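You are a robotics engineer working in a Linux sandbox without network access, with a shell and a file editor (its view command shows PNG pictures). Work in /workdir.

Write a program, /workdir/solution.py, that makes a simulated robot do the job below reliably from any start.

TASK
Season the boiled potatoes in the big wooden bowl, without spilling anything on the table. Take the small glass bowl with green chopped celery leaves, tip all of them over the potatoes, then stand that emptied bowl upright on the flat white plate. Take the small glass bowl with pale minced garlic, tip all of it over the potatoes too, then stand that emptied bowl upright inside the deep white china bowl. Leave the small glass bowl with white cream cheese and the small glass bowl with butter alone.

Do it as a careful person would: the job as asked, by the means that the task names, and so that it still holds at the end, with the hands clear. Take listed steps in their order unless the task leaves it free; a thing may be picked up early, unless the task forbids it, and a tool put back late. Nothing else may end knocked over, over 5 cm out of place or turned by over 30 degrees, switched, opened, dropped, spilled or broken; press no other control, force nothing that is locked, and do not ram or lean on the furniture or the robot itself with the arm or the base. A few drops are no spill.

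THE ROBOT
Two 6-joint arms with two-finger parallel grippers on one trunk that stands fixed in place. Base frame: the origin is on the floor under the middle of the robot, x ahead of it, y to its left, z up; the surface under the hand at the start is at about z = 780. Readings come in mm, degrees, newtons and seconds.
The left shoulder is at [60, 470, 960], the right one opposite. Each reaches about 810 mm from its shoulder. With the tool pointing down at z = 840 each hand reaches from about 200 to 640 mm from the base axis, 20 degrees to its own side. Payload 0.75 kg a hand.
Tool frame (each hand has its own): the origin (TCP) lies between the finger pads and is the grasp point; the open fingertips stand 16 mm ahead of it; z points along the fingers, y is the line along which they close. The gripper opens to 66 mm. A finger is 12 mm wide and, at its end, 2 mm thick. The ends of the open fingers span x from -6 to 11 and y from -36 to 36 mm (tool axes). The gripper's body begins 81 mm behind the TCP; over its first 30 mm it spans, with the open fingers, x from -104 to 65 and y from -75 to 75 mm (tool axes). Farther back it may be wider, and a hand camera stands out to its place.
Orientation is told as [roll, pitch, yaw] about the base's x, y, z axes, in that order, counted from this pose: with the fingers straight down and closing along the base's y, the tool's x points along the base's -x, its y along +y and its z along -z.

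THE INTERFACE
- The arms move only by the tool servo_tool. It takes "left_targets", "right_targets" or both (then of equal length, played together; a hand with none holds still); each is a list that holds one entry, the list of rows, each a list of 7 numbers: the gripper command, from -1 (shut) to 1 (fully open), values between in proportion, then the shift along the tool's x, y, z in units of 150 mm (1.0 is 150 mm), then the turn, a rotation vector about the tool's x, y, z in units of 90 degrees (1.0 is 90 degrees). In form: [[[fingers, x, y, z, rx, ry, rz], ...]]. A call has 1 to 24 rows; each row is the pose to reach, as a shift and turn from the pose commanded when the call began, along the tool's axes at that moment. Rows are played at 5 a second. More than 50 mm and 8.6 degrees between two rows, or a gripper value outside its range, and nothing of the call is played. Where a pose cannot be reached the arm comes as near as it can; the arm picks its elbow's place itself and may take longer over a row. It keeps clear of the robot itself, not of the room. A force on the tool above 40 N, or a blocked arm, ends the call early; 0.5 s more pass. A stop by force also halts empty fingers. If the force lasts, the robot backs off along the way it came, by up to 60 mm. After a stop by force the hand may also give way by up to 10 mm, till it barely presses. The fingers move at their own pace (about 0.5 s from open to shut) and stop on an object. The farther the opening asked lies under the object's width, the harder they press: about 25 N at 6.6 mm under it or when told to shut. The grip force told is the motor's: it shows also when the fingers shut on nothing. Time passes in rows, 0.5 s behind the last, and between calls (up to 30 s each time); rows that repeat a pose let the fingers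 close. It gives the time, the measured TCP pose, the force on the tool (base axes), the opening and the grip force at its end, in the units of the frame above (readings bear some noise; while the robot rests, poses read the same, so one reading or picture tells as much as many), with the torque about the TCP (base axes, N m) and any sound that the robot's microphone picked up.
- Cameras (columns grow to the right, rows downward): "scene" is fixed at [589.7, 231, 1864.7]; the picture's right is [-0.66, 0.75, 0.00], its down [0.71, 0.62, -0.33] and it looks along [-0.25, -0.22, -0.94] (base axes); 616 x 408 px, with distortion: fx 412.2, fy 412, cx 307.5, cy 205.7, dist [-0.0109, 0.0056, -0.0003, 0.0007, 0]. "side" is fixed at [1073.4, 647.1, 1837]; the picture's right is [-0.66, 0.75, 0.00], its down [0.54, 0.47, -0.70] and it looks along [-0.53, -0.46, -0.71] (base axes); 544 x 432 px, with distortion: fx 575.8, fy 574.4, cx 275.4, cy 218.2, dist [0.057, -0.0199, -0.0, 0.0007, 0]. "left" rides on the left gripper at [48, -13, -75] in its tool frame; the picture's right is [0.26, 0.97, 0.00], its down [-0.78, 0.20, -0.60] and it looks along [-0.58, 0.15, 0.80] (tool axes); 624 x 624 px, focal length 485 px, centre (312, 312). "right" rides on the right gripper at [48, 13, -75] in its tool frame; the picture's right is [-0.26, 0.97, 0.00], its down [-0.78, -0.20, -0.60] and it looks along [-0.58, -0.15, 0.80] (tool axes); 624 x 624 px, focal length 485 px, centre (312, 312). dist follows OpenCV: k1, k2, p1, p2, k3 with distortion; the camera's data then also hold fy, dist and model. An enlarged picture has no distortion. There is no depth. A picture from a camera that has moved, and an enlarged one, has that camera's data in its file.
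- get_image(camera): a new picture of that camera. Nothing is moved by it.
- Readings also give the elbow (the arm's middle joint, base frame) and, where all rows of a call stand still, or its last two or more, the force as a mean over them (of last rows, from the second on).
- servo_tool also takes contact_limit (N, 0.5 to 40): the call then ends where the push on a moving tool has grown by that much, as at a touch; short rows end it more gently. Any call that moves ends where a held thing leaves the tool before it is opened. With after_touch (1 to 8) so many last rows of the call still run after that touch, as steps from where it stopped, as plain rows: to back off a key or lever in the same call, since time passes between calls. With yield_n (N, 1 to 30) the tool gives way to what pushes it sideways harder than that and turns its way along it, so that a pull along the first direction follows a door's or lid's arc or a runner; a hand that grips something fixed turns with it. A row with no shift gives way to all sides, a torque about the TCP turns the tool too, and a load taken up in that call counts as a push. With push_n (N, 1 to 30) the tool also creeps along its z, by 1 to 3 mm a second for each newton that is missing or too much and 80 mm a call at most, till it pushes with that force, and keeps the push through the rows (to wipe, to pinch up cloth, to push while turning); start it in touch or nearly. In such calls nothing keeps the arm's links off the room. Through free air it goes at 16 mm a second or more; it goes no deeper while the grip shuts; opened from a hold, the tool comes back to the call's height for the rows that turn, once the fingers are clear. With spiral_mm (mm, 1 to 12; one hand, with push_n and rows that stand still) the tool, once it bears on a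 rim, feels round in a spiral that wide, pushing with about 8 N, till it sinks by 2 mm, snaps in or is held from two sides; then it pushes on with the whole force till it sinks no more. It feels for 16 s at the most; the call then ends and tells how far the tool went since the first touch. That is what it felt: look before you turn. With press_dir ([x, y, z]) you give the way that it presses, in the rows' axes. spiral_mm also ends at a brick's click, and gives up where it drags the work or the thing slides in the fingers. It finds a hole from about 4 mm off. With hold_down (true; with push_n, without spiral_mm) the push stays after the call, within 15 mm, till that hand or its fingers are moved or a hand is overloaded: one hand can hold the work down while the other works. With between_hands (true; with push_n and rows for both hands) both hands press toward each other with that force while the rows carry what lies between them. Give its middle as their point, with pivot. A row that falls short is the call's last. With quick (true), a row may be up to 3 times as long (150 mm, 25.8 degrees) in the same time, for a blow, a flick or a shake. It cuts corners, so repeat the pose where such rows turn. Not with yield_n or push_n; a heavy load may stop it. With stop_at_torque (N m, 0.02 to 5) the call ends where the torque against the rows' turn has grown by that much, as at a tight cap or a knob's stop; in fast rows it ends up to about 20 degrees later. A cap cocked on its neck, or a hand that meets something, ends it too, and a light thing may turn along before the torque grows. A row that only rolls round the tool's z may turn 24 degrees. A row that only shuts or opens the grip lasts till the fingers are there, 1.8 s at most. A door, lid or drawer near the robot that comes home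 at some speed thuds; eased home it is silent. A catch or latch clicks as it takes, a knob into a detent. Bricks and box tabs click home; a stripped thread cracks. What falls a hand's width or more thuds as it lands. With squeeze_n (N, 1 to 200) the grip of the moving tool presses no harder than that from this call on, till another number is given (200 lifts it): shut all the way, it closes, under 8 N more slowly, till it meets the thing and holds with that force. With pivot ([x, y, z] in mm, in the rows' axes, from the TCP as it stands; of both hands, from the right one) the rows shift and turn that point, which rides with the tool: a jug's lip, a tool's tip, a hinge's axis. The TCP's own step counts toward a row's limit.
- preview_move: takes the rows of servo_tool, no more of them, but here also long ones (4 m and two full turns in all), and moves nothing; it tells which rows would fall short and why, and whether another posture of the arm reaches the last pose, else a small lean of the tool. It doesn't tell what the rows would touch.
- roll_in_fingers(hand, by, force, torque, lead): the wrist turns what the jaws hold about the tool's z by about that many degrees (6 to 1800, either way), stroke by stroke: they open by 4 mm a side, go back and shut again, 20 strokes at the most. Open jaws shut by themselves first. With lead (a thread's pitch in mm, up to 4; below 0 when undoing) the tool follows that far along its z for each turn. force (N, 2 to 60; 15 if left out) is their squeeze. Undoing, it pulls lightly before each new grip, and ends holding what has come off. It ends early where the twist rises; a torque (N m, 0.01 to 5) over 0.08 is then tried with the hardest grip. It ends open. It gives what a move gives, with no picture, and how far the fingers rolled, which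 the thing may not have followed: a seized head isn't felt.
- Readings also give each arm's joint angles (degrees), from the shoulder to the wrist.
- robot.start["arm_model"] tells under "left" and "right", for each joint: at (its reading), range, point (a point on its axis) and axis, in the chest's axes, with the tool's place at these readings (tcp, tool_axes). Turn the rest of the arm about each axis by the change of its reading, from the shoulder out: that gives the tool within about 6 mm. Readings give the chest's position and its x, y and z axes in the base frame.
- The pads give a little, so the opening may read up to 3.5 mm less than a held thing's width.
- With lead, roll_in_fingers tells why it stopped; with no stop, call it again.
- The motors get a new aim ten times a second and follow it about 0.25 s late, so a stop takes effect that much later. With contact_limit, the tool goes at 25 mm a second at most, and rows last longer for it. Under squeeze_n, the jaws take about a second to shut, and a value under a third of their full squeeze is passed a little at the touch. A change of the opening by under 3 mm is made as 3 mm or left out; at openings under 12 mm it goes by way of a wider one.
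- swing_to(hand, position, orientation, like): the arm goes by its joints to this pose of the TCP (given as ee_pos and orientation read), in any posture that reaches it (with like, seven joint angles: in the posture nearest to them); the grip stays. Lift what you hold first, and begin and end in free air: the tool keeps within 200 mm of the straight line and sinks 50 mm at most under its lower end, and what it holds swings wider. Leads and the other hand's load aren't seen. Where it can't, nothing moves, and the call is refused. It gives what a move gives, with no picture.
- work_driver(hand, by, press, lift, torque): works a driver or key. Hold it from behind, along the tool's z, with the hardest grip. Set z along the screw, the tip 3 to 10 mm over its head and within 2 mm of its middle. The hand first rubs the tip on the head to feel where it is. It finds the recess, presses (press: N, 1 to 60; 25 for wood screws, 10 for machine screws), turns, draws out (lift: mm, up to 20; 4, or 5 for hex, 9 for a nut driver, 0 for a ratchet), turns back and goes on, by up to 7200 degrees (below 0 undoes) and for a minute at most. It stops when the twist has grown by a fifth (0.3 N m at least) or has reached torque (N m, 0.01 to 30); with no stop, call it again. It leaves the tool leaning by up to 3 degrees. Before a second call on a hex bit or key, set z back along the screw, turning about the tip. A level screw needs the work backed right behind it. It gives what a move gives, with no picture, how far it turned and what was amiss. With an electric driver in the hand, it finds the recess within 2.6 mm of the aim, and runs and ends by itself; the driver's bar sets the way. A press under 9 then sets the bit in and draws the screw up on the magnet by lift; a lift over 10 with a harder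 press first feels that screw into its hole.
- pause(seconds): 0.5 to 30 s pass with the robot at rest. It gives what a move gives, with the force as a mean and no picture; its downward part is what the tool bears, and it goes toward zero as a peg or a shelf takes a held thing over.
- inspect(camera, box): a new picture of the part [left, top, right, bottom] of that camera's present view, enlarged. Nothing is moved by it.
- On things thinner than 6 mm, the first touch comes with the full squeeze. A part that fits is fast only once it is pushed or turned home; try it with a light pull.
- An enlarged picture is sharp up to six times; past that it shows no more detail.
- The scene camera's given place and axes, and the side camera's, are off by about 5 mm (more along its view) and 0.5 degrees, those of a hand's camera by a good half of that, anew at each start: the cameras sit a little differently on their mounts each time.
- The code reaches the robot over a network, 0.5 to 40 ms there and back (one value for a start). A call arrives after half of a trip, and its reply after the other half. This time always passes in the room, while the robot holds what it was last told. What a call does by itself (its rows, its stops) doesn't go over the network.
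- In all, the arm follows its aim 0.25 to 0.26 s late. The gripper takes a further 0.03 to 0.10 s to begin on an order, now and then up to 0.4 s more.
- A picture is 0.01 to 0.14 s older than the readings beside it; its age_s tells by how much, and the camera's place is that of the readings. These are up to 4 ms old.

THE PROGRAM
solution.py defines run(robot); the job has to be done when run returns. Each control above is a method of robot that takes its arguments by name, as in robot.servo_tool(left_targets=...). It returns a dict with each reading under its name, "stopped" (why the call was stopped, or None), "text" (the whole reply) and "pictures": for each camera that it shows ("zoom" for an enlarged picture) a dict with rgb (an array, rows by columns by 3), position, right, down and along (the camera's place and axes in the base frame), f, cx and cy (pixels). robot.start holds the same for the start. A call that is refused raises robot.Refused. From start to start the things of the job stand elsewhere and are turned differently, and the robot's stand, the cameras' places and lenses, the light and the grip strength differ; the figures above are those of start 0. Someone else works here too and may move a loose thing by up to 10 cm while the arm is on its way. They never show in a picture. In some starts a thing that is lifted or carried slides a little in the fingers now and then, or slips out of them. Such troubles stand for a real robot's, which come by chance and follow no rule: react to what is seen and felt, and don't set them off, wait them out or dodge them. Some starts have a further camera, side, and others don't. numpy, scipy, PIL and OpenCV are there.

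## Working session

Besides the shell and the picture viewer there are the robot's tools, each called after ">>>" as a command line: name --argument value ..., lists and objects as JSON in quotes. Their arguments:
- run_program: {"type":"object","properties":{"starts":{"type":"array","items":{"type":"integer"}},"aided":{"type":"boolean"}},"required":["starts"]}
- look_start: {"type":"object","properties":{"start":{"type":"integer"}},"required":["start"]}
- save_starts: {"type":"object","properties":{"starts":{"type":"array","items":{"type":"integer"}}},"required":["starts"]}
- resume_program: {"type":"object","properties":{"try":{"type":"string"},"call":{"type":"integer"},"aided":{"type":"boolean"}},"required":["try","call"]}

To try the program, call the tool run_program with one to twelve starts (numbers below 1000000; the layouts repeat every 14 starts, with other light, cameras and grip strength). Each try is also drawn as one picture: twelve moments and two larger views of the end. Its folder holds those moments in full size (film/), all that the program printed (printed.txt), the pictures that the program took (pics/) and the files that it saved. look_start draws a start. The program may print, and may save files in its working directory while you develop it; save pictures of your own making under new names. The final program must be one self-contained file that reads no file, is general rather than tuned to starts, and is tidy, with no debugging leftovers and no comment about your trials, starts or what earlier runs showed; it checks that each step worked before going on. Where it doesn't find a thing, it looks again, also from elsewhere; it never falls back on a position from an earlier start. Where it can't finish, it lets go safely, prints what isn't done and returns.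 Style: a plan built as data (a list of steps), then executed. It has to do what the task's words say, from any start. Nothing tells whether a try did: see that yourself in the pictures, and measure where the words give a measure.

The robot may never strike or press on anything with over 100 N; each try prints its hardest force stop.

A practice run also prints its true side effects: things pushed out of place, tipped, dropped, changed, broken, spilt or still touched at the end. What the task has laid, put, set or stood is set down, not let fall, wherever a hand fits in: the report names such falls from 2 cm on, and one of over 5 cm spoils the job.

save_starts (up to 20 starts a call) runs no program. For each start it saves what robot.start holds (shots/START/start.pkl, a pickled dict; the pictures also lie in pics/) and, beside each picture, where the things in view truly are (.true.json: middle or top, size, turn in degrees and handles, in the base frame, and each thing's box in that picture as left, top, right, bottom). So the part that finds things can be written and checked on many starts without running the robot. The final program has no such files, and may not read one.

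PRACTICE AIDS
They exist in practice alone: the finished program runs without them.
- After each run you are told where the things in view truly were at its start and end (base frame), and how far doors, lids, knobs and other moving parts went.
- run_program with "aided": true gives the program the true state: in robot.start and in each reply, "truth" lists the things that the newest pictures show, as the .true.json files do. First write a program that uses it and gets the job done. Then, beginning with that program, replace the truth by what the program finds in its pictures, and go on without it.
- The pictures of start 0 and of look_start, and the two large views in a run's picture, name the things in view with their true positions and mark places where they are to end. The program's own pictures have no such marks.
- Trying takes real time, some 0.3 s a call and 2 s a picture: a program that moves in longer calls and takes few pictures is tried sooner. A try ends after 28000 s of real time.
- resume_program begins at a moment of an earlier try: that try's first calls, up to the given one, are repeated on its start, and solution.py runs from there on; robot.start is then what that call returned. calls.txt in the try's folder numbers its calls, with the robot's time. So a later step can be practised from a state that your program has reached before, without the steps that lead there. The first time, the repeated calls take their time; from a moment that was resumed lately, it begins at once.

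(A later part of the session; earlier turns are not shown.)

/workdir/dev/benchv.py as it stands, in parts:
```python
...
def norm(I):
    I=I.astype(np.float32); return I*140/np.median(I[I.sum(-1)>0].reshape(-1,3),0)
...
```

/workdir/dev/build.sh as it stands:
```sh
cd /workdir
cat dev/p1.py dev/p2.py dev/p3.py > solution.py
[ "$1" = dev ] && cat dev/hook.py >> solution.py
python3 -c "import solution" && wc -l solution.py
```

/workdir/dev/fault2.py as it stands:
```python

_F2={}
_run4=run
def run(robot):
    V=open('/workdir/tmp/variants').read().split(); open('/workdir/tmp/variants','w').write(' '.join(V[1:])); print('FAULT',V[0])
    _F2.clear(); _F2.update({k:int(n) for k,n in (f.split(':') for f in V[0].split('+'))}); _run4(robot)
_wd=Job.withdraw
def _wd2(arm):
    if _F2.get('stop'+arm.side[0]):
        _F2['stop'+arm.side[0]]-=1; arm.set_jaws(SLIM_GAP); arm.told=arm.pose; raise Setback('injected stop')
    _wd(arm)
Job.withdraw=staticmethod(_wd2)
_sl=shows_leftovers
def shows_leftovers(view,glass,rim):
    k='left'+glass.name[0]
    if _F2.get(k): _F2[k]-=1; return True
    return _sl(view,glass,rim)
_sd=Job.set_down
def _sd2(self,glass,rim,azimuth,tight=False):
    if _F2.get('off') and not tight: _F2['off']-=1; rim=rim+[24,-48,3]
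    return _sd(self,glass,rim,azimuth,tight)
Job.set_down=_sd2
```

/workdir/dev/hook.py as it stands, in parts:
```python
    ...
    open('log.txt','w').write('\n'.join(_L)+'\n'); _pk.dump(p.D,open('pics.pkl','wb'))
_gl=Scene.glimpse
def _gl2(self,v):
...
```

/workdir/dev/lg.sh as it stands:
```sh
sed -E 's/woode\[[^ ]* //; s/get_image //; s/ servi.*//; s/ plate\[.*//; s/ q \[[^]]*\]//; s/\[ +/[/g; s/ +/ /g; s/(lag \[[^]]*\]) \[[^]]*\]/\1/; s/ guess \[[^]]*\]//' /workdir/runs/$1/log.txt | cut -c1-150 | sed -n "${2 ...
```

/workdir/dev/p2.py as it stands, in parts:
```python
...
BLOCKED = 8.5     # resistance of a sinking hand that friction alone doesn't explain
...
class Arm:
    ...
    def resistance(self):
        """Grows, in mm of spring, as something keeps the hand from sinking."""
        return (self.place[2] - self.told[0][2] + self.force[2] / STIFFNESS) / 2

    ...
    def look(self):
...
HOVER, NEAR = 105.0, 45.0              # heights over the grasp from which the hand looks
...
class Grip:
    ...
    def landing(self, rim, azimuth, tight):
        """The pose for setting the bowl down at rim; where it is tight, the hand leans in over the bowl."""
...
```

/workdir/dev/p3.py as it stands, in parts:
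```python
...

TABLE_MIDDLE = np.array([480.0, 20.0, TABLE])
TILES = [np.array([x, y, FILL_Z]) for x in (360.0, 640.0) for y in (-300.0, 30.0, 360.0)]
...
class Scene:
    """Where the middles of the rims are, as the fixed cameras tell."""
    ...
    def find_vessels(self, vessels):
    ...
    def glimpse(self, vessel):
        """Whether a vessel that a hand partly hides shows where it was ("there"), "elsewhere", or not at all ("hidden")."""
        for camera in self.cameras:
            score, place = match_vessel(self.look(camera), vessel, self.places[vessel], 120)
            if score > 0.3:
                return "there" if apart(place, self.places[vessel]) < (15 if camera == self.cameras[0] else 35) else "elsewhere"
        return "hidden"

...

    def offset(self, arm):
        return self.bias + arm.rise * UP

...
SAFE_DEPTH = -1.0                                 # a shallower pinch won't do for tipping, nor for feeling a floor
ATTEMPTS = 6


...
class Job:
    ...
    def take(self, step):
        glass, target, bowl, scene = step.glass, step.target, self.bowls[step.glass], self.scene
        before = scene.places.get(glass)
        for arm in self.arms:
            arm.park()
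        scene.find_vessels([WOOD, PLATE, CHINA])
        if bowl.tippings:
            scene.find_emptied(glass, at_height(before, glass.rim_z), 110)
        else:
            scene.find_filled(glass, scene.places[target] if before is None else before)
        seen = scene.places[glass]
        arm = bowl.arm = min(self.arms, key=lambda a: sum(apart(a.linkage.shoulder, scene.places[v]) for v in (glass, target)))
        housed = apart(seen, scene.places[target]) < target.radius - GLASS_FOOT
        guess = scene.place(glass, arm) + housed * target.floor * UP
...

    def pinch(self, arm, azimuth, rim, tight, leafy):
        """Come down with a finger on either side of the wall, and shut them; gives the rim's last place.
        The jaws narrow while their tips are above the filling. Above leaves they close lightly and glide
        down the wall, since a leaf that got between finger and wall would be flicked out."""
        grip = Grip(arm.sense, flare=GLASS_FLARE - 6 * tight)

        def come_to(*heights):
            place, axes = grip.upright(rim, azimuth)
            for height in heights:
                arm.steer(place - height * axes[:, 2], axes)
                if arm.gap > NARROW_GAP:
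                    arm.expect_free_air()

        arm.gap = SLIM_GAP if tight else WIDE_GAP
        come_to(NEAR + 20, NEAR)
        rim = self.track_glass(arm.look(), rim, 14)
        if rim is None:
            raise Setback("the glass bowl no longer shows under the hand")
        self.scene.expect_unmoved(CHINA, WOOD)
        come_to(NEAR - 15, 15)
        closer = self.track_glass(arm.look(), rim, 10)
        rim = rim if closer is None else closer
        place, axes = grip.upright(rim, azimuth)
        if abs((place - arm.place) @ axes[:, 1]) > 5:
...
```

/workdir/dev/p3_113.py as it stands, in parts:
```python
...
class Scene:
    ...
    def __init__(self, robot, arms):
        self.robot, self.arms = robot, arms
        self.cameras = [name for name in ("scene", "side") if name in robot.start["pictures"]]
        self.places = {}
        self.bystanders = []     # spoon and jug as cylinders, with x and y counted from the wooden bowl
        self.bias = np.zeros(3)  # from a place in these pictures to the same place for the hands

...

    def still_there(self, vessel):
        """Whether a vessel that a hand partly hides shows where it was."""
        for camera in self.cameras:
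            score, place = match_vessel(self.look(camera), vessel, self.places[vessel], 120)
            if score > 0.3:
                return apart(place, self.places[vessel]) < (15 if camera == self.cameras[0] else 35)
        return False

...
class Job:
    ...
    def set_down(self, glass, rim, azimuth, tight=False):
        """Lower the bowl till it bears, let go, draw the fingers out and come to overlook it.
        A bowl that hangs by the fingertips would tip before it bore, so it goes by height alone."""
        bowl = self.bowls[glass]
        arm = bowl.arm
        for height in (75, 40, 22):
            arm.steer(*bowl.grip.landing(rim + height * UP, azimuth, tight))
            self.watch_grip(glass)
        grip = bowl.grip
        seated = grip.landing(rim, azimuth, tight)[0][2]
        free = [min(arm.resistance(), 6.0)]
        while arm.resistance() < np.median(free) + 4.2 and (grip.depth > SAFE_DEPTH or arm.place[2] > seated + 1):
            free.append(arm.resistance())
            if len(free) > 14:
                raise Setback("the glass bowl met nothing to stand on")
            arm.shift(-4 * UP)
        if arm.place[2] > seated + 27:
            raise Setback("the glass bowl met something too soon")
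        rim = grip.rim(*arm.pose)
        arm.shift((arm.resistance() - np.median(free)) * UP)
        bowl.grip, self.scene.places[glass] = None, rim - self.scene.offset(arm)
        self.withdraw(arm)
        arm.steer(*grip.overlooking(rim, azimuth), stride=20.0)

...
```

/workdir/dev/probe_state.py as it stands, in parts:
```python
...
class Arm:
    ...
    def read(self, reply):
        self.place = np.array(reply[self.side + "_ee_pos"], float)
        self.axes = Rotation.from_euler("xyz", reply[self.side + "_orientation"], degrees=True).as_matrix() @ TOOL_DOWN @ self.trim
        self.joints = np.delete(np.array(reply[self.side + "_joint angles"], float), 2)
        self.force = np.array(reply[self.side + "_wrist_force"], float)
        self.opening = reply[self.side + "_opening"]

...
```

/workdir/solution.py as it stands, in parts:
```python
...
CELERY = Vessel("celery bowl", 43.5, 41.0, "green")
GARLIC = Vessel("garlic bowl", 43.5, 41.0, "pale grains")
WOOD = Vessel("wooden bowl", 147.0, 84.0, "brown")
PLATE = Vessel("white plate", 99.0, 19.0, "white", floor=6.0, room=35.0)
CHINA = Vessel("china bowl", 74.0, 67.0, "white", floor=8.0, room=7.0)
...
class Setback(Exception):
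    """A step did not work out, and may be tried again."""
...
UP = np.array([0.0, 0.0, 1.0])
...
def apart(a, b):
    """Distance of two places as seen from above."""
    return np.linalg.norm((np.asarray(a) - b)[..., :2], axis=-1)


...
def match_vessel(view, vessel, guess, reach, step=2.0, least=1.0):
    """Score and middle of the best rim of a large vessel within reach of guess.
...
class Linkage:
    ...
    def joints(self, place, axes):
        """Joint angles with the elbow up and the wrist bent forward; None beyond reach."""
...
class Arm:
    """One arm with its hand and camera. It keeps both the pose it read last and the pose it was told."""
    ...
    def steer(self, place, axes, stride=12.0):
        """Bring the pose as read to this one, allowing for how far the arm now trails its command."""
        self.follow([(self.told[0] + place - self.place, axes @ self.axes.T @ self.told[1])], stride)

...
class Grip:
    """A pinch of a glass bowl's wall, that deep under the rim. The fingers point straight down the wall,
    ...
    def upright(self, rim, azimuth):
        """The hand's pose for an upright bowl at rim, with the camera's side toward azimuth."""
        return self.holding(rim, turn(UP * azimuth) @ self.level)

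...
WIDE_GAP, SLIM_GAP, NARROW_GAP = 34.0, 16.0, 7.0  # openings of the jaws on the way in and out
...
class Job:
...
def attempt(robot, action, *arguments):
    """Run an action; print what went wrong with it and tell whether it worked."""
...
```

```bash
cd /workdir; cat > dev/gl.py <<'E'
import re,sys,numpy as np
for r in sys.argv[1:]:
    L=open(f'/workdir/runs/{r}/log.txt').read().split('\n'); out=[]
    for i,l in enumerate(L):
        if l.startswith('=='): out.append('|'+l[3:7])
        if 'GLIMPSE' in l:
            m=re.search(r'guess \[(.*?)\] ([-\d.]+) \[(.*?)\]',L[i-1]); a,b=[np.array(m[k].split(),float) for k in(1,3)]
            out.append('%s:%s/%d%s'%(l.split()[1][:2],m[2],np.linalg.norm(a-b),{'there':'','hidden':'H','elsewhere':'!!'}[l.split()[-1]]))
    print(r[4:],' '.join(out).replace('|chec','').replace('|clea',''))
E
python3 dev/gl.py $(ls runs | grep ^116_); cat dev/probe_state.py | head -30; sed -n 59,66p runs/115_start165/calls.txt
```

```text
start109 |take ch:0.91/0 wo:0.94/1 |tip  wo:0.83/1 |stan wh:0.64/1 |take ch:0.74/2 wo:0.94/1 |tip  wo:0.81/1 |stan ch:0.71/2   
start149 |take ch:0.93/0 wo:0.93/1 |tip  wo:0.77/1 |stan wh:0.66/1 |take ch:0.84/0 wo:0.93/1 |tip  wo:0.87/1 |stan ch:0.80/0   
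start152 |take ch:0.91/0 wo:0.93/1 |tip  wo:0.76/1 |stan wh:0.59/1 |take ch:0.78/0 wo:0.93/1 |tip  wo:0.81/1 |stan ch:0.83/0   
start155 |take ch:0.91/0 wo:0.91/1 |tip  wo:0.79/1 |stan wh:0.69/1 |take ch:0.50/0 wo:0.91/1 |tip  wo:0.79/1 |stan ch:0.69/0   
start158 |take ch:0.92/0 wo:0.92/1 |tip  wo:0.76/1 |stan wh:0.73/1 |take ch:0.80/0 wo:0.93/1 |tip  wo:0.75/1 |stan ch:0.76/0   
start161 |take ch:0.91/0 wo:0.93/1 |tip  wo:0.79/1 |stan wh:0.53/1 |take ch:0.91/0 wo:0.93/1 |tip  wo:0.82/1 |stan ch:0.70/6   
start165 |take ch:0.90/0 wo:0.93/1 |tip  wo:0.81/1 |stan wh:0.55/1 |take ch:0.74/0 wo:0.93/1 |tip  wo:0.80/1 |stan ch:0.74/4   
start54 |take ch:0.90/2 wo:0.92/1 |tip  wo:0.80/1 |stan wh:0.59/1 |take ch:0.72/0 wo:0.93/1 |tip  wo:0.82/1 |stan ch:0.75/2   
"""Season the potatoes from two small glass bowls, and stand each emptied bowl where it belongs.

A glass bowl is wider than the jaws, so it is pinched by its wall and emptied by rolling the wrist.
The fixed cameras tell roughly where things are; the hand's camera guides the last centimetres.
Lengths are in mm, angles in degrees, places in the base frame.
"""
from dataclasses import dataclass
from itertools import product

import cv2
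import numpy as np
from scipy.optimize import least_squares
from scipy.signal import fftconvolve
from scipy.spatial import Delaunay
from scipy.spatial.transform import Rotation


# ---------------------------------------------------------------- the things and the plan

TABLE = 780.0


@dataclass(frozen=True)
class Vessel:
    """A round vessel, known by the size of its rim and by what shows inside it.
    Its flat floor lies that high over the table, and leaves that much room round a glass bowl's foot."""
    name: str
    radius: float
    height: float
    inside: str
59 100.8 s servo_tool
60 100.9 s get_image
61 103.8 s servo_tool
62 104.5 s servo_tool
63 104.5 s get_image
64 105.6 s servo_tool
65 106.7 s servo_tool
66 106.8 s get_image
```

```bash
cd /workdir; tail -32 dev/probe_state.py | cut -c1-220; echo ------; cat dev/rs.py | cut -c1-220 | head -30; grep -n "match_fingers" runs/115_start165/log.txt | head -3;  grep -nE "match_(vessel|ring)" runs/115_start165/log.txt | head -8
```

```text
    """Run an action; print what went wrong with it and tell whether it worked."""
    try:
        action(*arguments)
        return True
    except (Setback, robot.Refused) as trouble:
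        print(f"Trouble: {trouble}.")
        return False


def run(robot):
    job = Job(robot)
    failures = dict.fromkeys(PLAN, 0)
    while (step := next(filter(job.due, PLAN), None)) is not None and failures[step] < ATTEMPTS:
        if not attempt(robot, getattr(job, step.action), step):
            failures[step] += 1
            attempt(robot, job.recover)
    for _ in range(3):
        if attempt(robot, job.clear_hands):
            break
        attempt(robot, job.recover)
    undone = [step.words for step in PLAN if job.due(step)]
    undone += [f"get the last bits out of the {glass.name}" for glass, bowl in job.bowls.items() if bowl.leftovers]
    print(f"Not done: {'; '.join(undone)}." if undone else "Both bowls are emptied over the potatoes and stand in their places.")


def run(robot):
    np.set_printoptions(suppress=True,precision=1)
    arm=Arm(robot,'left')
    r=robot.get_image(camera='left'); G=[t for t in r['truth'] if t['name']=='small glass bowl']
    tr=min(G,key=lambda t:np.linalg.norm(t['centre']-arm.place))
    print('PROBE',arm.place,'gap',arm.opening,'F',arm.force,'in tool',(np.array(tr['centre'])-arm.place)@arm.axes,tr['centre'],tr['tilt'],[(t['centre'],t['tilt']) for t in r['truth'] if t['name']=='serving dish'])
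    robot.inspect(camera='side' if 'side' in robot.start['pictures'] else 'scene',box=[330,20,480,170])
------


def run(robot):
    v=open('/workdir/tmp/variants').read().split()[0]
    def shot():
        r=robot.get_image(camera='scene'); T=min([t for t in r['truth'] if t['name']=='small glass bowl'],key=lambda t:t['centre'][1]); return View(r['pictures']['scene']),T
    def rows(R,**k): return robot.servo_tool(right_targets=[R],**k)
    a,T=shot(); c=at_height(T['centre'],TABLE); gap=7.0
    for part in v.split('+'):
        kind,*x=part.split(':'); x=[float(u) for u in x]; g=2*gap/66-1
        if kind=='p': robot.pause(seconds=x[0])
        if kind=='s': r=rows([[-1,0,0,0,0,0,0]]*int(x[1] if len(x)>1 else 7),squeeze_n=x[0]); gap=0
        if kind=='g': gap=x[0]; r=rows([[2*gap/66-1,0,0,0,0,0,0]]*4,squeeze_n=200.0)
        if kind=='z': r=rows([[g,0,0,x[0]/150*k/3,0,0,0] for k in (1,2,3)]); print('z',r['right_ee_pos'][2]-robot.start['right_ee_pos'][2])
    b,U=shot()
    g,A,valid=a.plan(c+[80,0,0],300,1.5); B=b.plan(c+[80,0,0],300,1.5)[1]; B*=A.mean()/B.mean()
    f=lambda I:(lambda L:cv2.GaussianBlur(L,(0,0),1.5)-cv2.GaussianBlur(L,(0,0),6))(np.log(I[...,2]+8))
    d=f(A)-f(B); ok=valid&(cv2.erode(A.min(-1),np.ones((17,17)))>40)&(apart(g,c)>62)
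    n,lab,st,ce=cv2.connectedComponentsWithStats(((d>0.07)&ok).astype(np.uint8))
    print(v,'tilt',T['tilt'],U['tilt'],'gap',r['right_opening'],'SPECKS',[((g[int(y),int(x)]-c)[:2].round().tolist(),round(float(d[lab==i].max()),2)) for i,(x,y) in enumerate(ce) if i and st[i,4]>=4])
1:    match_fingers  0.79 [-1.1  2.4 -3.2]
2:    match_fingers  0.80 [-4.2  2.8 -2.1]
20:    match_fingers  0.77 [ 1.   3.1 -2.9]
7:    match_vessel wooden bowl guess [480.  20. 864.] 0.93 [579.  45. 864.]
8:    match_vessel milk jug guess [579.  45. 821.] 0.84 [757. 187. 821.]
9:    match_vessel white plate guess [480.  20. 799.] 0.73 [ 445. -195.  799.]
10:    match_vessel china bowl guess [480.  20. 847.] 0.90 [434. 312. 847.]
16:    match_ring  0.69 [ 600.5 -184.5  821. ]
45:    match_vessel wooden bowl guess [579.  45. 864.] 0.80 [580.  44. 864.]
56:    match_vessel white plate guess [ 443.8 -189.1  795.1] 0.77 [ 449.8 -200.1  795.1]
88:    match_vessel white plate guess [ 450.8 -206.1  795.2] 0.65 [ 443.8 -195.1  795.2]
```

```bash
cd /workdir; cat > dev/fault4.py <<'E'

_init=Job.__init__
def _init2(self,robot):
    robot.start['pictures']={k:v for k,v in (robot.start.get('pictures') or {}).items() if k in('scene','side')} or {'scene':None}
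    robot.start['pictures'].setdefault('scene',None)
    _init(self,robot); s=self.scene; s.cameras=['scene','side']
    s.places.update({WOOD:np.array([579.,45,864]),PLATE:np.array([445.,-195,799]),CHINA:np.array([434.,312,847]),GARLIC:np.array([587.5,349.5,821]),CELERY:np.array([450.,-206,827])})
    b=self.bowls[CELERY]; b.emptied=b.stood=True; b.tippings=b.takings=1; b.arm=self.arms[0]
    a=self.arms[1]; a.gap=WIDE_GAP; a.mount_shift=np.array([-3.6,4,-1.2])
    if open('/workdir/tmp/variants').read().split()[0]=='blind': s.alarms=[CHINA,CHINA]
    if not attempt(robot,self.pinch,a,57.7,np.array([587.2,358.1,821.7]),False,False): attempt(robot,self.recover)
Job.__init__=_init2
E
sh dev/build.sh dev; cat dev/fault4.py >> solution.py; echo see > tmp/variants
```

```text
1238 solution.py
```

>>> resume_program --try "115_start165" --call 62 --aided true

```text
start 165: the program ran to its end; ended at 201 s after 69 calls; force stops 0; side effects: serving dish was pushed out of place; picture: runs/117_start165/film.png
truly, at the start (base frame, mm): small glass bowl middle [600.0, -180.0, 801.0], turned -90.0 degrees; wooden bowl middle [580.0, 50.0, 822.0], turned -90.0 degrees; side plate middle [445.0, -190.0, 790.0], turned -90.0 degrees; small glass bowl middle [590.0, 359.0, 801.0], turned -176.0 degrees; serving dish middle [428.0, 317.0, 814.0], turned -56.0 degrees; serving spoon middle [484.0, 46.0, 845.0], turned -134.0 degrees; potato piece middle [507.0, 61.0, 798.0], turned -89.0 degrees; dish cloth middle [651.0, -651.0, 769.0], its own corners [[484.0, -523.0, 769.0], [521.0, -807.0, 769.0], [809.0, -775.0, 769.0], [771.0, -490.0, 770.0]], 100% lying open; potato piece middle [521.0, 75.0, 795.0], turned -89.0 degrees; potato piece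 middle [531.0, 48.0, 815.0], turned -97.0 degrees
truly, at the end (base frame, mm): small glass bowl middle [452.0, -202.0, 807.0], turned -77.0 degrees; wooden bowl middle [580.0, 50.0, 822.0], turned -90.0 degrees; side plate middle [445.0, -190.0, 790.0], turned -90.0 degrees; small glass bowl middle [447.0, 408.0, 809.0], turned 108.0 degrees; serving dish middle [438.0, 409.0, 814.0], turned -70.0 degrees; dish cloth middle [651.0, -651.0, 769.0], its own corners [[484.0, -523.0, 769.0], [521.0, -807.0, 769.0], [809.0, -775.0, 769.0], [771.0, -490.0, 770.0]], 100% lying open
Trouble: the china bowl has been moved.
Both bowls are emptied over the potatoes and stand in their places.
```

```bash
cd /workdir; grep -E "PIC" runs/117_start165/log.txt | sed -E 's/.*(#[0-9]+) PIC.*(servi[^ ]*).*/\1 \2/' | tr '\n' ' '; echo; grep -E "^  #(59|61|62|64) " runs/116_start165/log.txt runs/115_start165/log.txt | cut -c1-230;  grep -E "^  #(6[0-9]) l" runs/116_start165/log.txt | cut -c1-200; grep choose_az runs/11[56]_start165/log.txt; sed -n 55,64p runs/115_start165/calls.txt; ls runs/115_start165 runs/078_start109/film runs/112_start113/film
cat > dev/probe165.py <<'E'


def run(robot):
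    np.set_printoptions(suppress=True,precision=1,linewidth=200)
    arm=Arm(robot,'left')
    def shot(tag):
        r=robot.get_image(camera='scene'); print(tag,arm.place,arm.joints.round(),[(t['centre'],t['tilt']) for t in r['truth'] if t['name']=='serving dish'])
    shot('start'); robot.pause(seconds=4.0); shot('paused')
    arm.gap=WIDE_GAP; p,a=Grip(-1).upright(np.array([587.2,358.1,821.7]),57.7)
    for h in (95,85,75,65,55,45):
        arm.steer(p-h*a[:,2],a); shot(h)
    robot.pause(seconds=4.0); shot('paused')
E
sh dev/build.sh; cat dev/probe165.py >> solution.py
```

```text
#3 servi[444,403,814]/0 #4 servi[444,403,814]/0 #10 servi[444,403,814]/0 #11 servi[444,403,814]/0 #12 servi[444,403,814]/0 #14 servi[444,403,814]/0 #17 servi[444,403,814]/0 #18 servi[444,403,814]/0 #19 servi[444,403,814]/0 #22 servi[444,403,814]/0 #29 servi[444,403,814]/0 #30 servi[444,403,814]/0 #38 servi[444,403,814]/0 #39 servi[444,403,814]/0 #41 servi[444,403,814]/0 #43 servi[444,403,814]/0 #45 servi[444,403,814]/0 #47 servi[444,403,814]/0 #61 servi[438,409,814]/0 #64 servi[438,409,814]/0 #65 servi[438,409,814]/0 #66 servi[438,409,814]/0 #67 servi[438,409,814]/0 #68 servi[438,409,814]/0 #69 servi[438,409,814]/0 
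runs/116_start165/log.txt:  #59 PIC get_image scene glass[452,-202,807]/0 woode[580,50,822]/0 plate[445,-190,790]/0 glass[590,359,801]/0 servi[428,317,814]/0
runs/116_start165/log.txt:  #61 PIC inspect scene glass[452,-202,807]/0 woode[580,50,822]/0 plate[445,-190,790]/0 glass[590,359,801]/0 servi[428,317,814]/0
runs/116_start165/log.txt:  #64 PIC get_image left glass[452,-202,807]/0 woode[580,50,822]/0 plate[445,-190,790]/0 glass[590,359,801]/0 servi[428,317,814]/0
runs/115_start165/log.txt:  #59 l n31 [569.3 398.2 927. ] lag [ 0.7 -0.3  2.6] [-0.8  0.1  0.3] F [-5.2  0.7  2.6] gap 65.9 q [   5.   24.   84.   10.   57. -121.] res 2.4 t 101
runs/115_start165/log.txt:  #61 l n6 [537.8 385.8 863.4] lag [ 0.6 -1.4 -8.4] [-0.6  1.   0.1] F [17.5 -2.2  0.8] gap 33.6 q [   8.   24.   97.    8.   44. -120.] res -3.9 t 104
runs/115_start165/log.txt:  #62 l n1 [542.5 383.5 863.3] lag [ 0.2 -1.6 -0.3] [-0.4  0.1 -0.1] F [4.6 0.3 3.2] gap 34.0 q [   8.   24.   98.    8.   42. -120.] res 1.2 t 104
runs/115_start165/log.txt:  #64 l n2 [549.7 379.9 852.7] lag [ 3.3 -1.2 11.3] [-0.7 -1.2 -0.2] F [-7.1  2.2  9.7] gap 32.8 q [   8.   26.   97.    8.   40. -120.] res 9.7 t 106
  #63 l n31 [568.1 398.6 928.2] lag [-0.1  0.3  3.8] [-0.9 -0.1  0.3] F [3.  0.1 6.8] gap 65.9 q [   5.   24.   85.   10.   57. -122.] res 4.7 t 99
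  #65 l n6 [537.7 386.  866.4] lag [-0.5 -0.4 -4.2] [-0.9  0.9  0.1] F [ 9.9 -0.3  0.6] gap 34.0 q [   8.   24.   97.    8.   44. -120.] res -1.9 t 101
  #66 l n2 [543.6 383.7 863.3] lag [ 0.1 -0.4  3.9] [-0.8  0.2 -0.3] F [-2.1  1.2  4.7] gap 34.0 q [   8.   24.   97.    8.   42. -120.] res 3.9 t 102
runs/115_start165/log.txt:    choose_azimuth  -52.15
runs/115_start165/log.txt:    choose_azimuth  -43.78
runs/115_start165/log.txt:    choose_azimuth  57.73
runs/115_start165/log.txt:    choose_azimuth  48.48
runs/115_start165/log.txt:    choose_azimuth  49.80
runs/116_start165/log.txt:    choose_azimuth  -52.15
runs/116_start165/log.txt:    choose_azimuth  -43.77
runs/116_start165/log.txt:    choose_azimuth  57.69
runs/116_start165/log.txt:    choose_azimuth  42.89
55 93.0 s get_image
56 93.1 s inspect
57 93.2 s inspect
58 98.9 s servo_tool
59 100.8 s servo_tool
60 100.9 s get_image
61 103.8 s servo_tool
62 104.5 s servo_tool
63 104.5 s get_image
64 105.6 s servo_tool
runs/078_start109/film:
00_0s.png
01_9s.png
02_26s.png
03_47s.png
04_70s.png
05_85s.png
06_94s.png
07_113s.png
08_134s.png
09_163s.png
10_173s.png
11_173s.png

runs/112_start113/film:
00_0s.png
01_10s.png
02_22s.png
03_34s.png
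04_51s.png
05_62s.png
06_73s.png
07_85s.png
08_101s.png
09_113s.png
10_116s.png
11_116s.png

runs/115_start165:
calls.txt
film
film.png
log.txt
pics
pics.pkl
printed.txt
solution.py
1173 solution.py
```

>>> resume_program --try "115_start165" --call 59 --aided true

```text
start 165: the program ran to its end; ended at 116 s after 17 calls; force stops 0; side effects: serving dish was pushed out of place; serving dish is still touched; picture: runs/118_start165/film.png
truly, at the start (base frame, mm): small glass bowl middle [600.0, -180.0, 801.0], turned -90.0 degrees; wooden bowl middle [580.0, 50.0, 822.0], turned -90.0 degrees; side plate middle [445.0, -190.0, 790.0], turned -90.0 degrees; small glass bowl middle [590.0, 359.0, 801.0], turned -176.0 degrees; serving dish middle [428.0, 317.0, 814.0], turned -56.0 degrees; serving spoon middle [484.0, 46.0, 845.0], turned -134.0 degrees; potato piece middle [507.0, 61.0, 798.0], turned -89.0 degrees; dish cloth middle [651.0, -651.0, 769.0], its own corners [[484.0, -523.0, 769.0], [521.0, -807.0, 769.0], [809.0, -775.0, 769.0], [771.0, -490.0, 770.0]], 100% lying open; potato piece middle [521.0, 75.0, 795.0], turned -89.0 degrees; potato piece middle [531.0, 48.0, 815.0], turned -97.0 degrees
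truly, at the end (base frame, mm): small glass bowl middle [452.0, -202.0, 807.0], turned -77.0 degrees; wooden bowl middle [580.0, 50.0, 822.0], turned -90.0 degrees; side plate middle [445.0, -190.0, 790.0], turned -90.0 degrees; small glass bowl middle [590.0, 359.0, 801.0], turned -176.0 degrees; serving dish middle [466.0, 398.0, 820.0], turned -55.0 degrees; measuring jug middle [746.0, 216.0, 833.0], turned -65.0 degrees; potato piece middle [601.0, 119.0, 803.0], turned -92.0 degrees; potato piece middle [632.0, 120.0, 805.0], turned -91.0 degrees; potato piece middle [570.0, 95.0, 814.0], turned -86.0 degrees; potato piece middle [619.0, 98.0, 817.0], turned -81.0 degrees; potato piece middle [597.0, 97.0, 791.0], turned -104.0 degrees; potato piece middle [629.0, 97.0, 796.0], turned -92.0 degrees; potato piece middle [521.0, 75.0, 795.0], turned -89.0 degrees; potato piece middle [552.0, 74.0, 797.0], turned -91.0 degrees; potato piece middle [584.0, 72.0, 809.0], turned -97.0 degrees; potato piece middle [615.0, 78.0, 797.0], turned -89.0 degrees
start [569.4 398.  927. ] [   5.   24.   84.   10.   57. -121.] [([428.0, 317.0, 814.0], 0)]
paused [569.4 398.  927. ] [   5.   24.   84.   10.   57. -121.] [([428.0, 317.0, 814.0], 0)]
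95 [528.6 390.9 886.5] [   6.   21.   97.   10.   49. -121.] [([450.0, 374.0, 814.0], 0)]
85 [530.7 389.7 891.4] [   7.   20.   97.   10.   48. -121.] [([460.0, 398.0, 814.0], 0)]
75 [536.3 389.7 892.9] [   7.   20.   97.   10.   46. -122.] [([460.0, 398.0, 814.0], 0)]
65 [539.  387.8 882.5] [   7.   22.   97.   10.   45. -122.] [([460.0, 398.0, 814.0], 0)]
55 [540.6 385.7 867.2] [   7.   24.   97.   10.   44. -122.] [([461.0, 398.0, 815.0], 2)]
45 [547.4 385.  862. ] [   7.   25.   96.   10.   43. -122.] [([466.0, 398.0, 819.0], 10)]
paused [547.4 385.  862. ] [   7.   25.   96.   10.   43. -122.] [([466.0, 398.0, 820.0], 10)]
```

```bash
cd /workdir; cp dev/p2_113.py dev/p2.py; cp dev/p3_113.py dev/p3.py; python3 - <<'E'
s=open('dev/p3.py').read()
old=s[s.index('    def still_there(self, vessel):'):s.index('    def offset(self, arm):')]
new='''    def glimpse(self, vessels):
        """Those of the vessels that show though a hand partly hides them, each with its new place if it has been moved."""
        seen = {}
        for camera, slack in zip(self.cameras, (20, 35)):
            view = self.look(camera)
            for vessel in vessels:
                score, place = match_vessel(view, vessel, self.places[vessel], 120)
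                if score > 0.3:
                    seen.setdefault(vessel, place if apart(place, self.places[vessel]) > slack else None)
            if len(seen) == len(vessels):
                break
        return seen

    def still_there(self, vessel):
        seen = self.glimpse([vessel])
        return vessel in seen and seen[vessel] is None

    def expect_unmoved(self):
        """Make sure that no vessel has been moved. A glimpse can mislead, so only the first few alarms are heeded."""
        for vessel, place in self.glimpse(VESSELS).items():
            if place is not None and self.alarms < 3:
                self.places[vessel], self.alarms = place, self.alarms + 1
                raise Setback(f"the {vessel.name} has been moved")

'''
s=s.replace(old,new)
s=s.replace('''        self.places = {}
''','''        self.places, self.alarms = {}, 0
''')
s=s.replace('''TABLE_MIDDLE = np.array''','''VESSELS = [WOOD, PLATE, CHINA]
TABLE_MIDDLE = np.array''',1)
assert 'scene.find_vessels([WOOD, PLATE, CHINA])' in s
s=s.replace('scene.find_vessels([WOOD, PLATE, CHINA])','scene.find_vessels(VESSELS)')
old='''                arm.steer(place - height * axes[:, 2], axes)
'''
new='''                self.sink(arm, (place - height * axes[:, 2], axes), height)
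'''
assert old in s; s=s.replace(old,new)
old='''        come_to(NEAR + 20, NEAR)
'''
new='''        come_to(NEAR + 40, NEAR + 20, NEAR)
'''
assert old in s; s=s.replace(old,new)
old='''    def pinch(self, arm, azimuth, rim, tight, leafy):
'''
new='''    def sink(self, arm, pose, height):
        """Go down to a pose that high over the goal. While the way ought to be free, feel and see that it is."""
        arm.steer(*pose)
        if height > 12 and arm.resistance() > BLOCKED:
            raise Setback(f"something is in the {arm.side} hand's way")
        if height >= NEAR:
            self.scene.expect_unmoved()

'''+old
assert old in s; s=s.replace(old,new)
old='''        for height in (75, 40, 22):
            arm.steer(*bowl.grip.landing(rim + height * UP, azimuth, tight))
'''
new='''        for height in (80, 60, 40, 22):
            self.sink(arm, bowl.grip.landing(rim + height * UP, azimuth, tight), height)
'''
assert old in s; s=s.replace(old,new)
old='''ATTEMPTS = 6
'''
new='''BLOCKED = 8.5                                     # more resistance than friction puts up against a sinking hand
ATTEMPTS = 6
'''
assert old in s; s=s.replace(old,new)
open('dev/p3.py','w').write(s)
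h=open('dev/hook.py').read()
h=h[:h.index('_gl=Scene.glimpse')]
open('dev/hook.py','w').write(h)
f=open('dev/fault4.py').read()
f=f.replace("s.alarms=[CHINA,CHINA]","s.alarms=3").replace("a.gap=WIDE_GAP; ","")
open('dev/fault4.py','w').write(f)
E
sh dev/build.sh dev; cat dev/fault4.py >> solution.py; echo see > tmp/variants
```

```text
1242 solution.py
```

>>> resume_program --try "115_start165" --call 59 --aided true

```text
start 165: the program ran to its end; ended at 199 s after 71 calls; force stops 0; side effects: none; picture: runs/119_start165/film.png
truly, at the start (base frame, mm): small glass bowl middle [600.0, -180.0, 801.0], turned -90.0 degrees; wooden bowl middle [580.0, 50.0, 822.0], turned -90.0 degrees; side plate middle [445.0, -190.0, 790.0], turned -90.0 degrees; small glass bowl middle [590.0, 359.0, 801.0], turned -176.0 degrees; serving dish middle [428.0, 317.0, 814.0], turned -56.0 degrees; serving spoon middle [484.0, 46.0, 845.0], turned -134.0 degrees; potato piece middle [507.0, 61.0, 798.0], turned -89.0 degrees; dish cloth middle [651.0, -651.0, 769.0], its own corners [[484.0, -523.0, 769.0], [521.0, -807.0, 769.0], [809.0, -775.0, 769.0], [771.0, -490.0, 770.0]], 100% lying open; potato piece middle [521.0, 75.0, 795.0], turned -89.0 degrees; potato piece middle [531.0, 48.0, 815.0], turned -97.0 degrees
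truly, at the end (base frame, mm): small glass bowl middle [452.0, -202.0, 807.0], turned -77.0 degrees; wooden bowl middle [580.0, 50.0, 822.0], turned -90.0 degrees; side plate middle [445.0, -190.0, 790.0], turned -90.0 degrees; small glass bowl middle [461.0, 406.0, 809.0], turned 110.0 degrees; serving dish middle [454.0, 406.0, 814.0], turned -48.0 degrees; dish cloth middle [651.0, -651.0, 769.0], its own corners [[484.0, -523.0, 769.0], [521.0, -807.0, 769.0], [809.0, -775.0, 769.0], [771.0, -490.0, 770.0]], 100% lying open
Trouble: the china bowl has been moved.
Both bowls are emptied over the potatoes and stand in their places.
```

```bash
cd /workdir; sh dev/lg.sh 119_start165 | grep -vE "match_(fin|ves|fil|ring)|PIC (scene|insp)" | sed -n 1,32p | cut -c1-120; cat runs/*/printed.txt | grep Trouble | sort | uniq -c | sort -rn | head -20; sh dev/build.sh dev; cat dev/fault2.py >> solution.py; echo "stopr:1+stopl:1 leftc:1+leftg:1 off:1+leftg:1 none:0" > tmp/variants
```

```text
 #1 l n5 [531.1 389.3 876. ] lag [-1.8 -0.7 -17.4] F [18.4 -1.2 -3.5] gap 34.0 res -10.2 t 102
== recover 
 #3 l n4 [530.8 389.2 876.2] lag [-2.1 -0.8 -17.2] F [16.9 -1. -3.7] gap 34.0 res -10.2 t 104
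 #4 l n8 [513. 399.4 946.2] lag [-3.9 -2. -19.6] F [0.7 -1. -9.4] gap 34.0 res -13.7 t 106
 #5 l n3 [514.8 399.9 1004.7] lag [-2.1 -1.5 -21.1] F [0.5 -1.1 -8.3] gap 65.9 res -14.0 t 107
== take take the garlic bowl
 #7 l n30 [389.6 657.9 1102.8] lag [-0.3 -2.5 -3.2] F [-13.1 -8.6 -10.2] gap 65.9 res -5.8 t 114
 choose_azimuth 137.14
 #11 l n19 [541.7 339.9 925.1] lag [-0.2 -0.2 0.7] F [-4.2 1.7 2.5] gap 65.9 res 1.4 t 120
 #12 PIC left glass[452,-202,807]/0
 match_glass 0.69 [589.5 357.2 830.8]
 fit_glass 1.00 [593.2 357.2 824.5] ax[-2.9 -1.6]
 #13 l n4 [543.9 308. 889.9] lag [-3. 1.1 -2.7] F [-16. 9.4 0.4] gap 34.0 res -1.2 t 123
 #15 l n2 [553. 307.5 878.2] lag [-0.6 -2.5 1.3] F [0.1 -0.1 5.1] gap 34.0 res 2.8 t 124
 #17 l n3 [554.9 315. 854.7] lag [-0.3 -2.8 1. ] F [3.7 -2.6 5.3] gap 34.0 res 2.7 t 125
 #19 PIC left glass[452,-202,807]/0
 match_glass 0.40 [590.3 353.5 821.6]
 fit_glass 0.64 [590.5 352.6 821.9] ax[0.3 -0. ]
 #20 l n2 [556.1 319.1 837.1] lag [-4.3 -0.6 -2.9] F [-17.5 7.3 1.7] gap 34.0 res -0.8 t 126
 #21 l n2 [563.6 320.7 826.8] lag [-3.8 -0.1 -2.8] F [-17. 6.6 3.3] gap 34.0 res -0.0 t 127
 #22 PIC left glass[452,-202,807]/0
 match_glass 0.32 [590.8 351.7 821.9]
 fit_glass 0.42 [592.2 352.8 821.1] ax[-0.6 0.4]
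 #23 l n4 [565.6 320.8 827. ] lag [-1.8 0. -2.6] F [-7.8 2.7 4. ] gap 6.0 res 0.4 t 129
 #24 l n1 [569. 320.4 821.8] lag [0.6 -1.8 1.9] F [3.1 -2.5 6. ] gap 6.0 res 3.4 t 130
 #25 l n1 [567.5 323.8 812.2] lag [0.3 -1.5 2.5] F [-2.9 1.6 6. ] gap 6.2 res 3.8 t 130
 #26 l n7 [567.8 324. 812.1] lag [0.6 -1.3 2.4] F [-3.6 1.2 7.7] gap 3.6 res 4.4 t 132
== tip tip the garlic over the potatoes
 #28 l n26 [515.6 123.7 948.4] lag [-1.9 3. -3.1] F [1.4 -0.9 3.4] gap 3.8 res -0.1 t 141
 #29 PIC left glass[452,-202,807]/0
 match_held_rim 0.44 5.75
 grip 9.0 -> 5.8
     32 Trouble: the fingers didn't get the glass bowl's wall.
     30 Trouble: the celery bowl has slid in the fingers.
     27 Trouble: something is left in the garlic bowl.
     22 Trouble: the garlic bowl has slid in the fingers.
     21 Trouble: the white plate wasn't where it had been seen.
     14 Trouble: no upright glass bowl shows under the hand.
     12 Trouble: the wooden bowl isn't to be seen.
     12 Trouble: the emptied celery bowl isn't to be seen.
     11 Trouble: the glass bowl met something too soon.
      8 Trouble: injected stop.
      6 Trouble: the right arm can't reach there.
      6 Trouble: the emptied garlic bowl isn't to be seen.
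      6 Trouble: the china bowl wasn't where it had been seen.
      6 Trouble: the celery bowl isn't to be seen.
      6 Trouble: injected.
      4 Trouble: something is left in the celery bowl.
      3 Trouble: the glass bowl no longer shows under the hand.
      2 Trouble: the wooden bowl wasn't where it had been seen.
      2 Trouble: the white plate isn't to be seen.
      2 Trouble: the right arm was stopped: stopped in row 1 (right hand): the held thing left the tool; the commanded pose is now the measured one.
1242 solution.py
```

>>> run_program --starts '[150,157,161,162]' --aided true

```text
start 150: the program ran to its end; ended at 259 s after 182 calls; force stops 0; side effects: none; picture: runs/120_start150/film.png
truly, at the start (base frame, mm): small glass bowl middle [600.0, -230.0, 801.0], turned -90.0 degrees; wooden bowl middle [580.0, 0.0, 822.0], turned -90.0 degrees; side plate middle [426.0, -287.0, 790.0], turned -102.0 degrees; small glass bowl middle [584.0, 313.0, 801.0], turned 74.0 degrees; serving dish middle [417.0, 321.0, 814.0], turned 1.0 degrees; serving spoon middle [484.0, -4.0, 845.0], turned -134.0 degrees; potato piece middle [507.0, 11.0, 798.0], turned -89.0 degrees; potato piece middle [521.0, 25.0, 795.0], turned -89.0 degrees; potato piece middle [531.0, -3.0, 815.0], turned -97.0 degrees; potato piece middle [522.0, -20.0, 798.0], turned -93.0 degrees; potato piece middle [532.0, 5.0, 796.0], turned -92.0 degrees; potato piece middle [570.0, 45.0, 814.0], turned -86.0 degrees; potato piece middle [552.0, 24.0, 797.0], turned -91.0 degrees; potato piece middle [563.0, 0.0, 811.0], turned -85.0 degrees
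truly, at the end (base frame, mm): small glass bowl middle [440.0, -331.0, 807.0], turned -68.0 degrees; wooden bowl middle [580.0, 0.0, 822.0], turned -90.0 degrees; side plate middle [426.0, -287.0, 790.0], turned -101.0 degrees; small glass bowl middle [419.0, 321.0, 809.0], turned 75.0 degrees; serving dish middle [412.0, 327.0, 814.0], turned 6.0 degrees; teaspoon middle [670.0, 700.0, 787.0], turned -78.0 degrees; dish cloth middle [651.0, -701.0, 769.0], its own corners [[484.0, -573.0, 769.0], [521.0, -858.0, 769.0], [809.0, -825.0, 769.0], [771.0, -540.0, 770.0]], 100% lying open
truly, parts that move: kitchen scale tare button slides from 0 (shut) to 2 (open) mm: -0 at the start, -0 to -0 on the way, -0 at the end
FAULT off:1+leftg:1
Trouble: something is left in the garlic bowl.
Both bowls are emptied over the potatoes and stand in their places.

start 157: the program ran to its end; ended at 392 s after 259 calls; force stops 0; side effects: none; picture: runs/120_start157/film.png
truly, at the start (base frame, mm): small glass bowl middle [550.0, -230.0, 801.0], turned -90.0 degrees; wooden bowl middle [530.0, 0.0, 822.0], turned -90.0 degrees; side plate middle [395.0, -240.0, 790.0], turned -90.0 degrees; small glass bowl middle [545.0, 264.0, 801.0], turned 3.0 degrees; serving dish middle [366.0, 296.0, 814.0], turned -111.0 degrees; serving spoon middle [434.0, -4.0, 845.0], turned -134.0 degrees; potato piece middle [457.0, 11.0, 798.0], turned -89.0 degrees; potato piece middle [481.0, -2.0, 815.0], turned -97.0 degrees; potato piece middle [471.0, 25.0, 795.0], turned -89.0 degrees; potato piece middle [473.0, -19.0, 798.0], turned -93.0 degrees; potato piece middle [482.0, 5.0, 796.0], turned -92.0 degrees; potato piece middle [520.0, 45.0,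 814.0], turned -86.0 degrees; potato piece middle [502.0, 24.0, 797.0], turned -91.0 degrees; potato piece middle [513.0, 0.0, 811.0], turned -85.0 degrees; potato piece middle [487.0, -59.0, 800.0], turned -90.0 degrees; potato piece middle [509.0, -40.0, 814.0], turned -89.0 degrees
truly, at the end (base frame, mm): small glass bowl middle [399.0, -245.0, 807.0], turned -66.0 degrees; wooden bowl middle [530.0, 0.0, 822.0], turned -90.0 degrees; side plate middle [395.0, -240.0, 790.0], turned -90.0 degrees; small glass bowl middle [364.0, 304.0, 809.0], turned 2.0 degrees; serving dish middle [360.0, 303.0, 814.0], turned -106.0 degrees; dish cloth middle [601.0, -701.0, 769.0], its own corners [[434.0, -573.0, 769.0], [471.0, -857.0, 769.0], [759.0, -825.0, 769.0], [721.0, -540.0, 770.0]], 100% lying open
truly, parts that move: salt spout flap turns from 0 (shut) to 55 (open) degrees: -0 at the start, -0 to -0 on the way, -0 at the end
FAULT leftc:1+leftg:1
Trouble: something is left in the celery bowl.
Trouble: the garlic bowl stands off the middle of the china bowl.
Trouble: the fingers didn't get the glass bowl's wall.
Both bowls are emptied over the potatoes and stand in their places.

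start 161: the program ran to its end; ended at 198 s after 141 calls; force stops 0; side effects: none; picture: runs/120_start161/film.png
truly, at the start (base frame, mm): small glass bowl middle [600.0, -230.0, 801.0], turned -90.0 degrees; wooden bowl middle [580.0, 0.0, 822.0], turned -90.0 degrees; side plate middle [445.0, -240.0, 790.0], turned -90.0 degrees; small glass bowl middle [588.0, 363.0, 801.0], turned -141.0 degrees; serving dish middle [407.0, 279.0, 814.0], turned -162.0 degrees; serving spoon middle [484.0, -4.0, 845.0], turned -134.0 degrees; potato piece middle [507.0, 11.0, 798.0], turned -89.0 degrees; potato piece middle [521.0, 25.0, 795.0], turned -89.0 degrees; potato piece middle [531.0, -2.0, 815.0], turned -97.0 degrees; potato piece middle [523.0, -19.0, 798.0], turned -93.0 degrees; potato piece middle [570.0, 45.0, 814.0], turned -86.0 degrees; potato piece middle [552.0, 24.0, 797.0], turned -91.0 degrees; potato piece middle [563.0, 0.0, 811.0], turned -85.0 degrees; potato piece middle [548.0, -21.0, 794.0], turned -89.0 degrees; potato piece middle [559.0, -40.0, 814.0], turned -89.0 degrees
truly, at the end (base frame, mm): small glass bowl middle [437.0, -251.0, 807.0], turned -77.0 degrees; wooden bowl middle [580.0, 0.0, 822.0], turned -90.0 degrees; side plate middle [445.0, -240.0, 790.0], turned -90.0 degrees; small glass bowl middle [416.0, 290.0, 809.0], turned -170.0 degrees; serving dish middle [408.0, 287.0, 814.0], turned -159.0 degrees; teaspoon middle [670.0, 700.0, 787.0], turned -78.0 degrees; dish cloth middle [651.0, -701.0, 769.0], its own corners [[484.0, -573.0, 769.0], [521.0, -857.0, 769.0], [809.0, -825.0, 769.0], [771.0, -540.0, 770.0]], 100% lying open
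truly, parts that move: kitchen scale tare button slides from 0 (shut) to 2 (open) mm: -0 at the start, -0 to -0 on the way, -0 at the end
FAULT none:0
Trouble: the white plate has been moved.
Both bowls are emptied over the potatoes and stand in their places.

start 162: the program ran to its end; ended at 222 s after 153 calls; force stops 0; side effects: none; picture: runs/120_start162/film.png
truly, at the start (base frame, mm): small glass bowl middle [600.0, -180.0, 801.0], turned -90.0 degrees; wooden bowl middle [580.0, 50.0, 822.0], turned -90.0 degrees; side plate middle [445.0, -190.0, 790.0], turned -90.0 degrees; small glass bowl middle [593.0, 293.0, 801.0], turned -13.0 degrees; serving dish middle [410.0, 364.0, 814.0], turned 73.0 degrees; serving spoon middle [484.0, 46.0, 845.0], turned -134.0 degrees; potato piece middle [507.0, 61.0, 798.0], turned -89.0 degrees; potato piece middle [531.0, 48.0, 815.0], turned -97.0 degrees; potato piece middle [521.0, 75.0, 795.0], turned -89.0 degrees; potato piece middle [570.0, 95.0, 814.0], turned -86.0 degrees; potato piece middle [523.0, 31.0, 798.0], turned -93.0 degrees; potato piece middle [552.0, 74.0, 797.0], turned -91.0 degrees; potato piece middle [563.0, 50.0, 811.0], turned -85.0 degrees; potato piece middle [537.0, -9.0, 800.0], turned -90.0 degrees; potato piece middle [559.0, 10.0, 814.0], turned -89.0 degrees; potato piece middle [548.0, 29.0, 794.0], turned -89.0 degrees
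truly, at the end (base frame, mm): small glass bowl middle [440.0, -188.0, 807.0], turned -79.0 degrees; wooden bowl middle [580.0, 50.0, 822.0], turned -90.0 degrees; side plate middle [445.0, -190.0, 790.0], turned -90.0 degrees; small glass bowl middle [412.0, 357.0, 809.0], turned -30.0 degrees; serving dish middle [407.0, 364.0, 814.0], turned 75.0 degrees; dish cloth middle [651.0, -651.0, 769.0], its own corners [[484.0, -523.0, 769.0], [521.0, -807.0, 769.0], [809.0, -775.0, 769.0], [771.0, -490.0, 770.0]], 100% lying open; teaspoon middle [670.0, 750.0, 787.0], turned -78.0 degrees
FAULT stopr:1+stopl:1
Trouble: the white plate has been moved.
Trouble: the white plate has been moved.
Trouble: injected stop.
Trouble: injected stop.
Both bowls are emptied over the potatoes and stand in their places.
```

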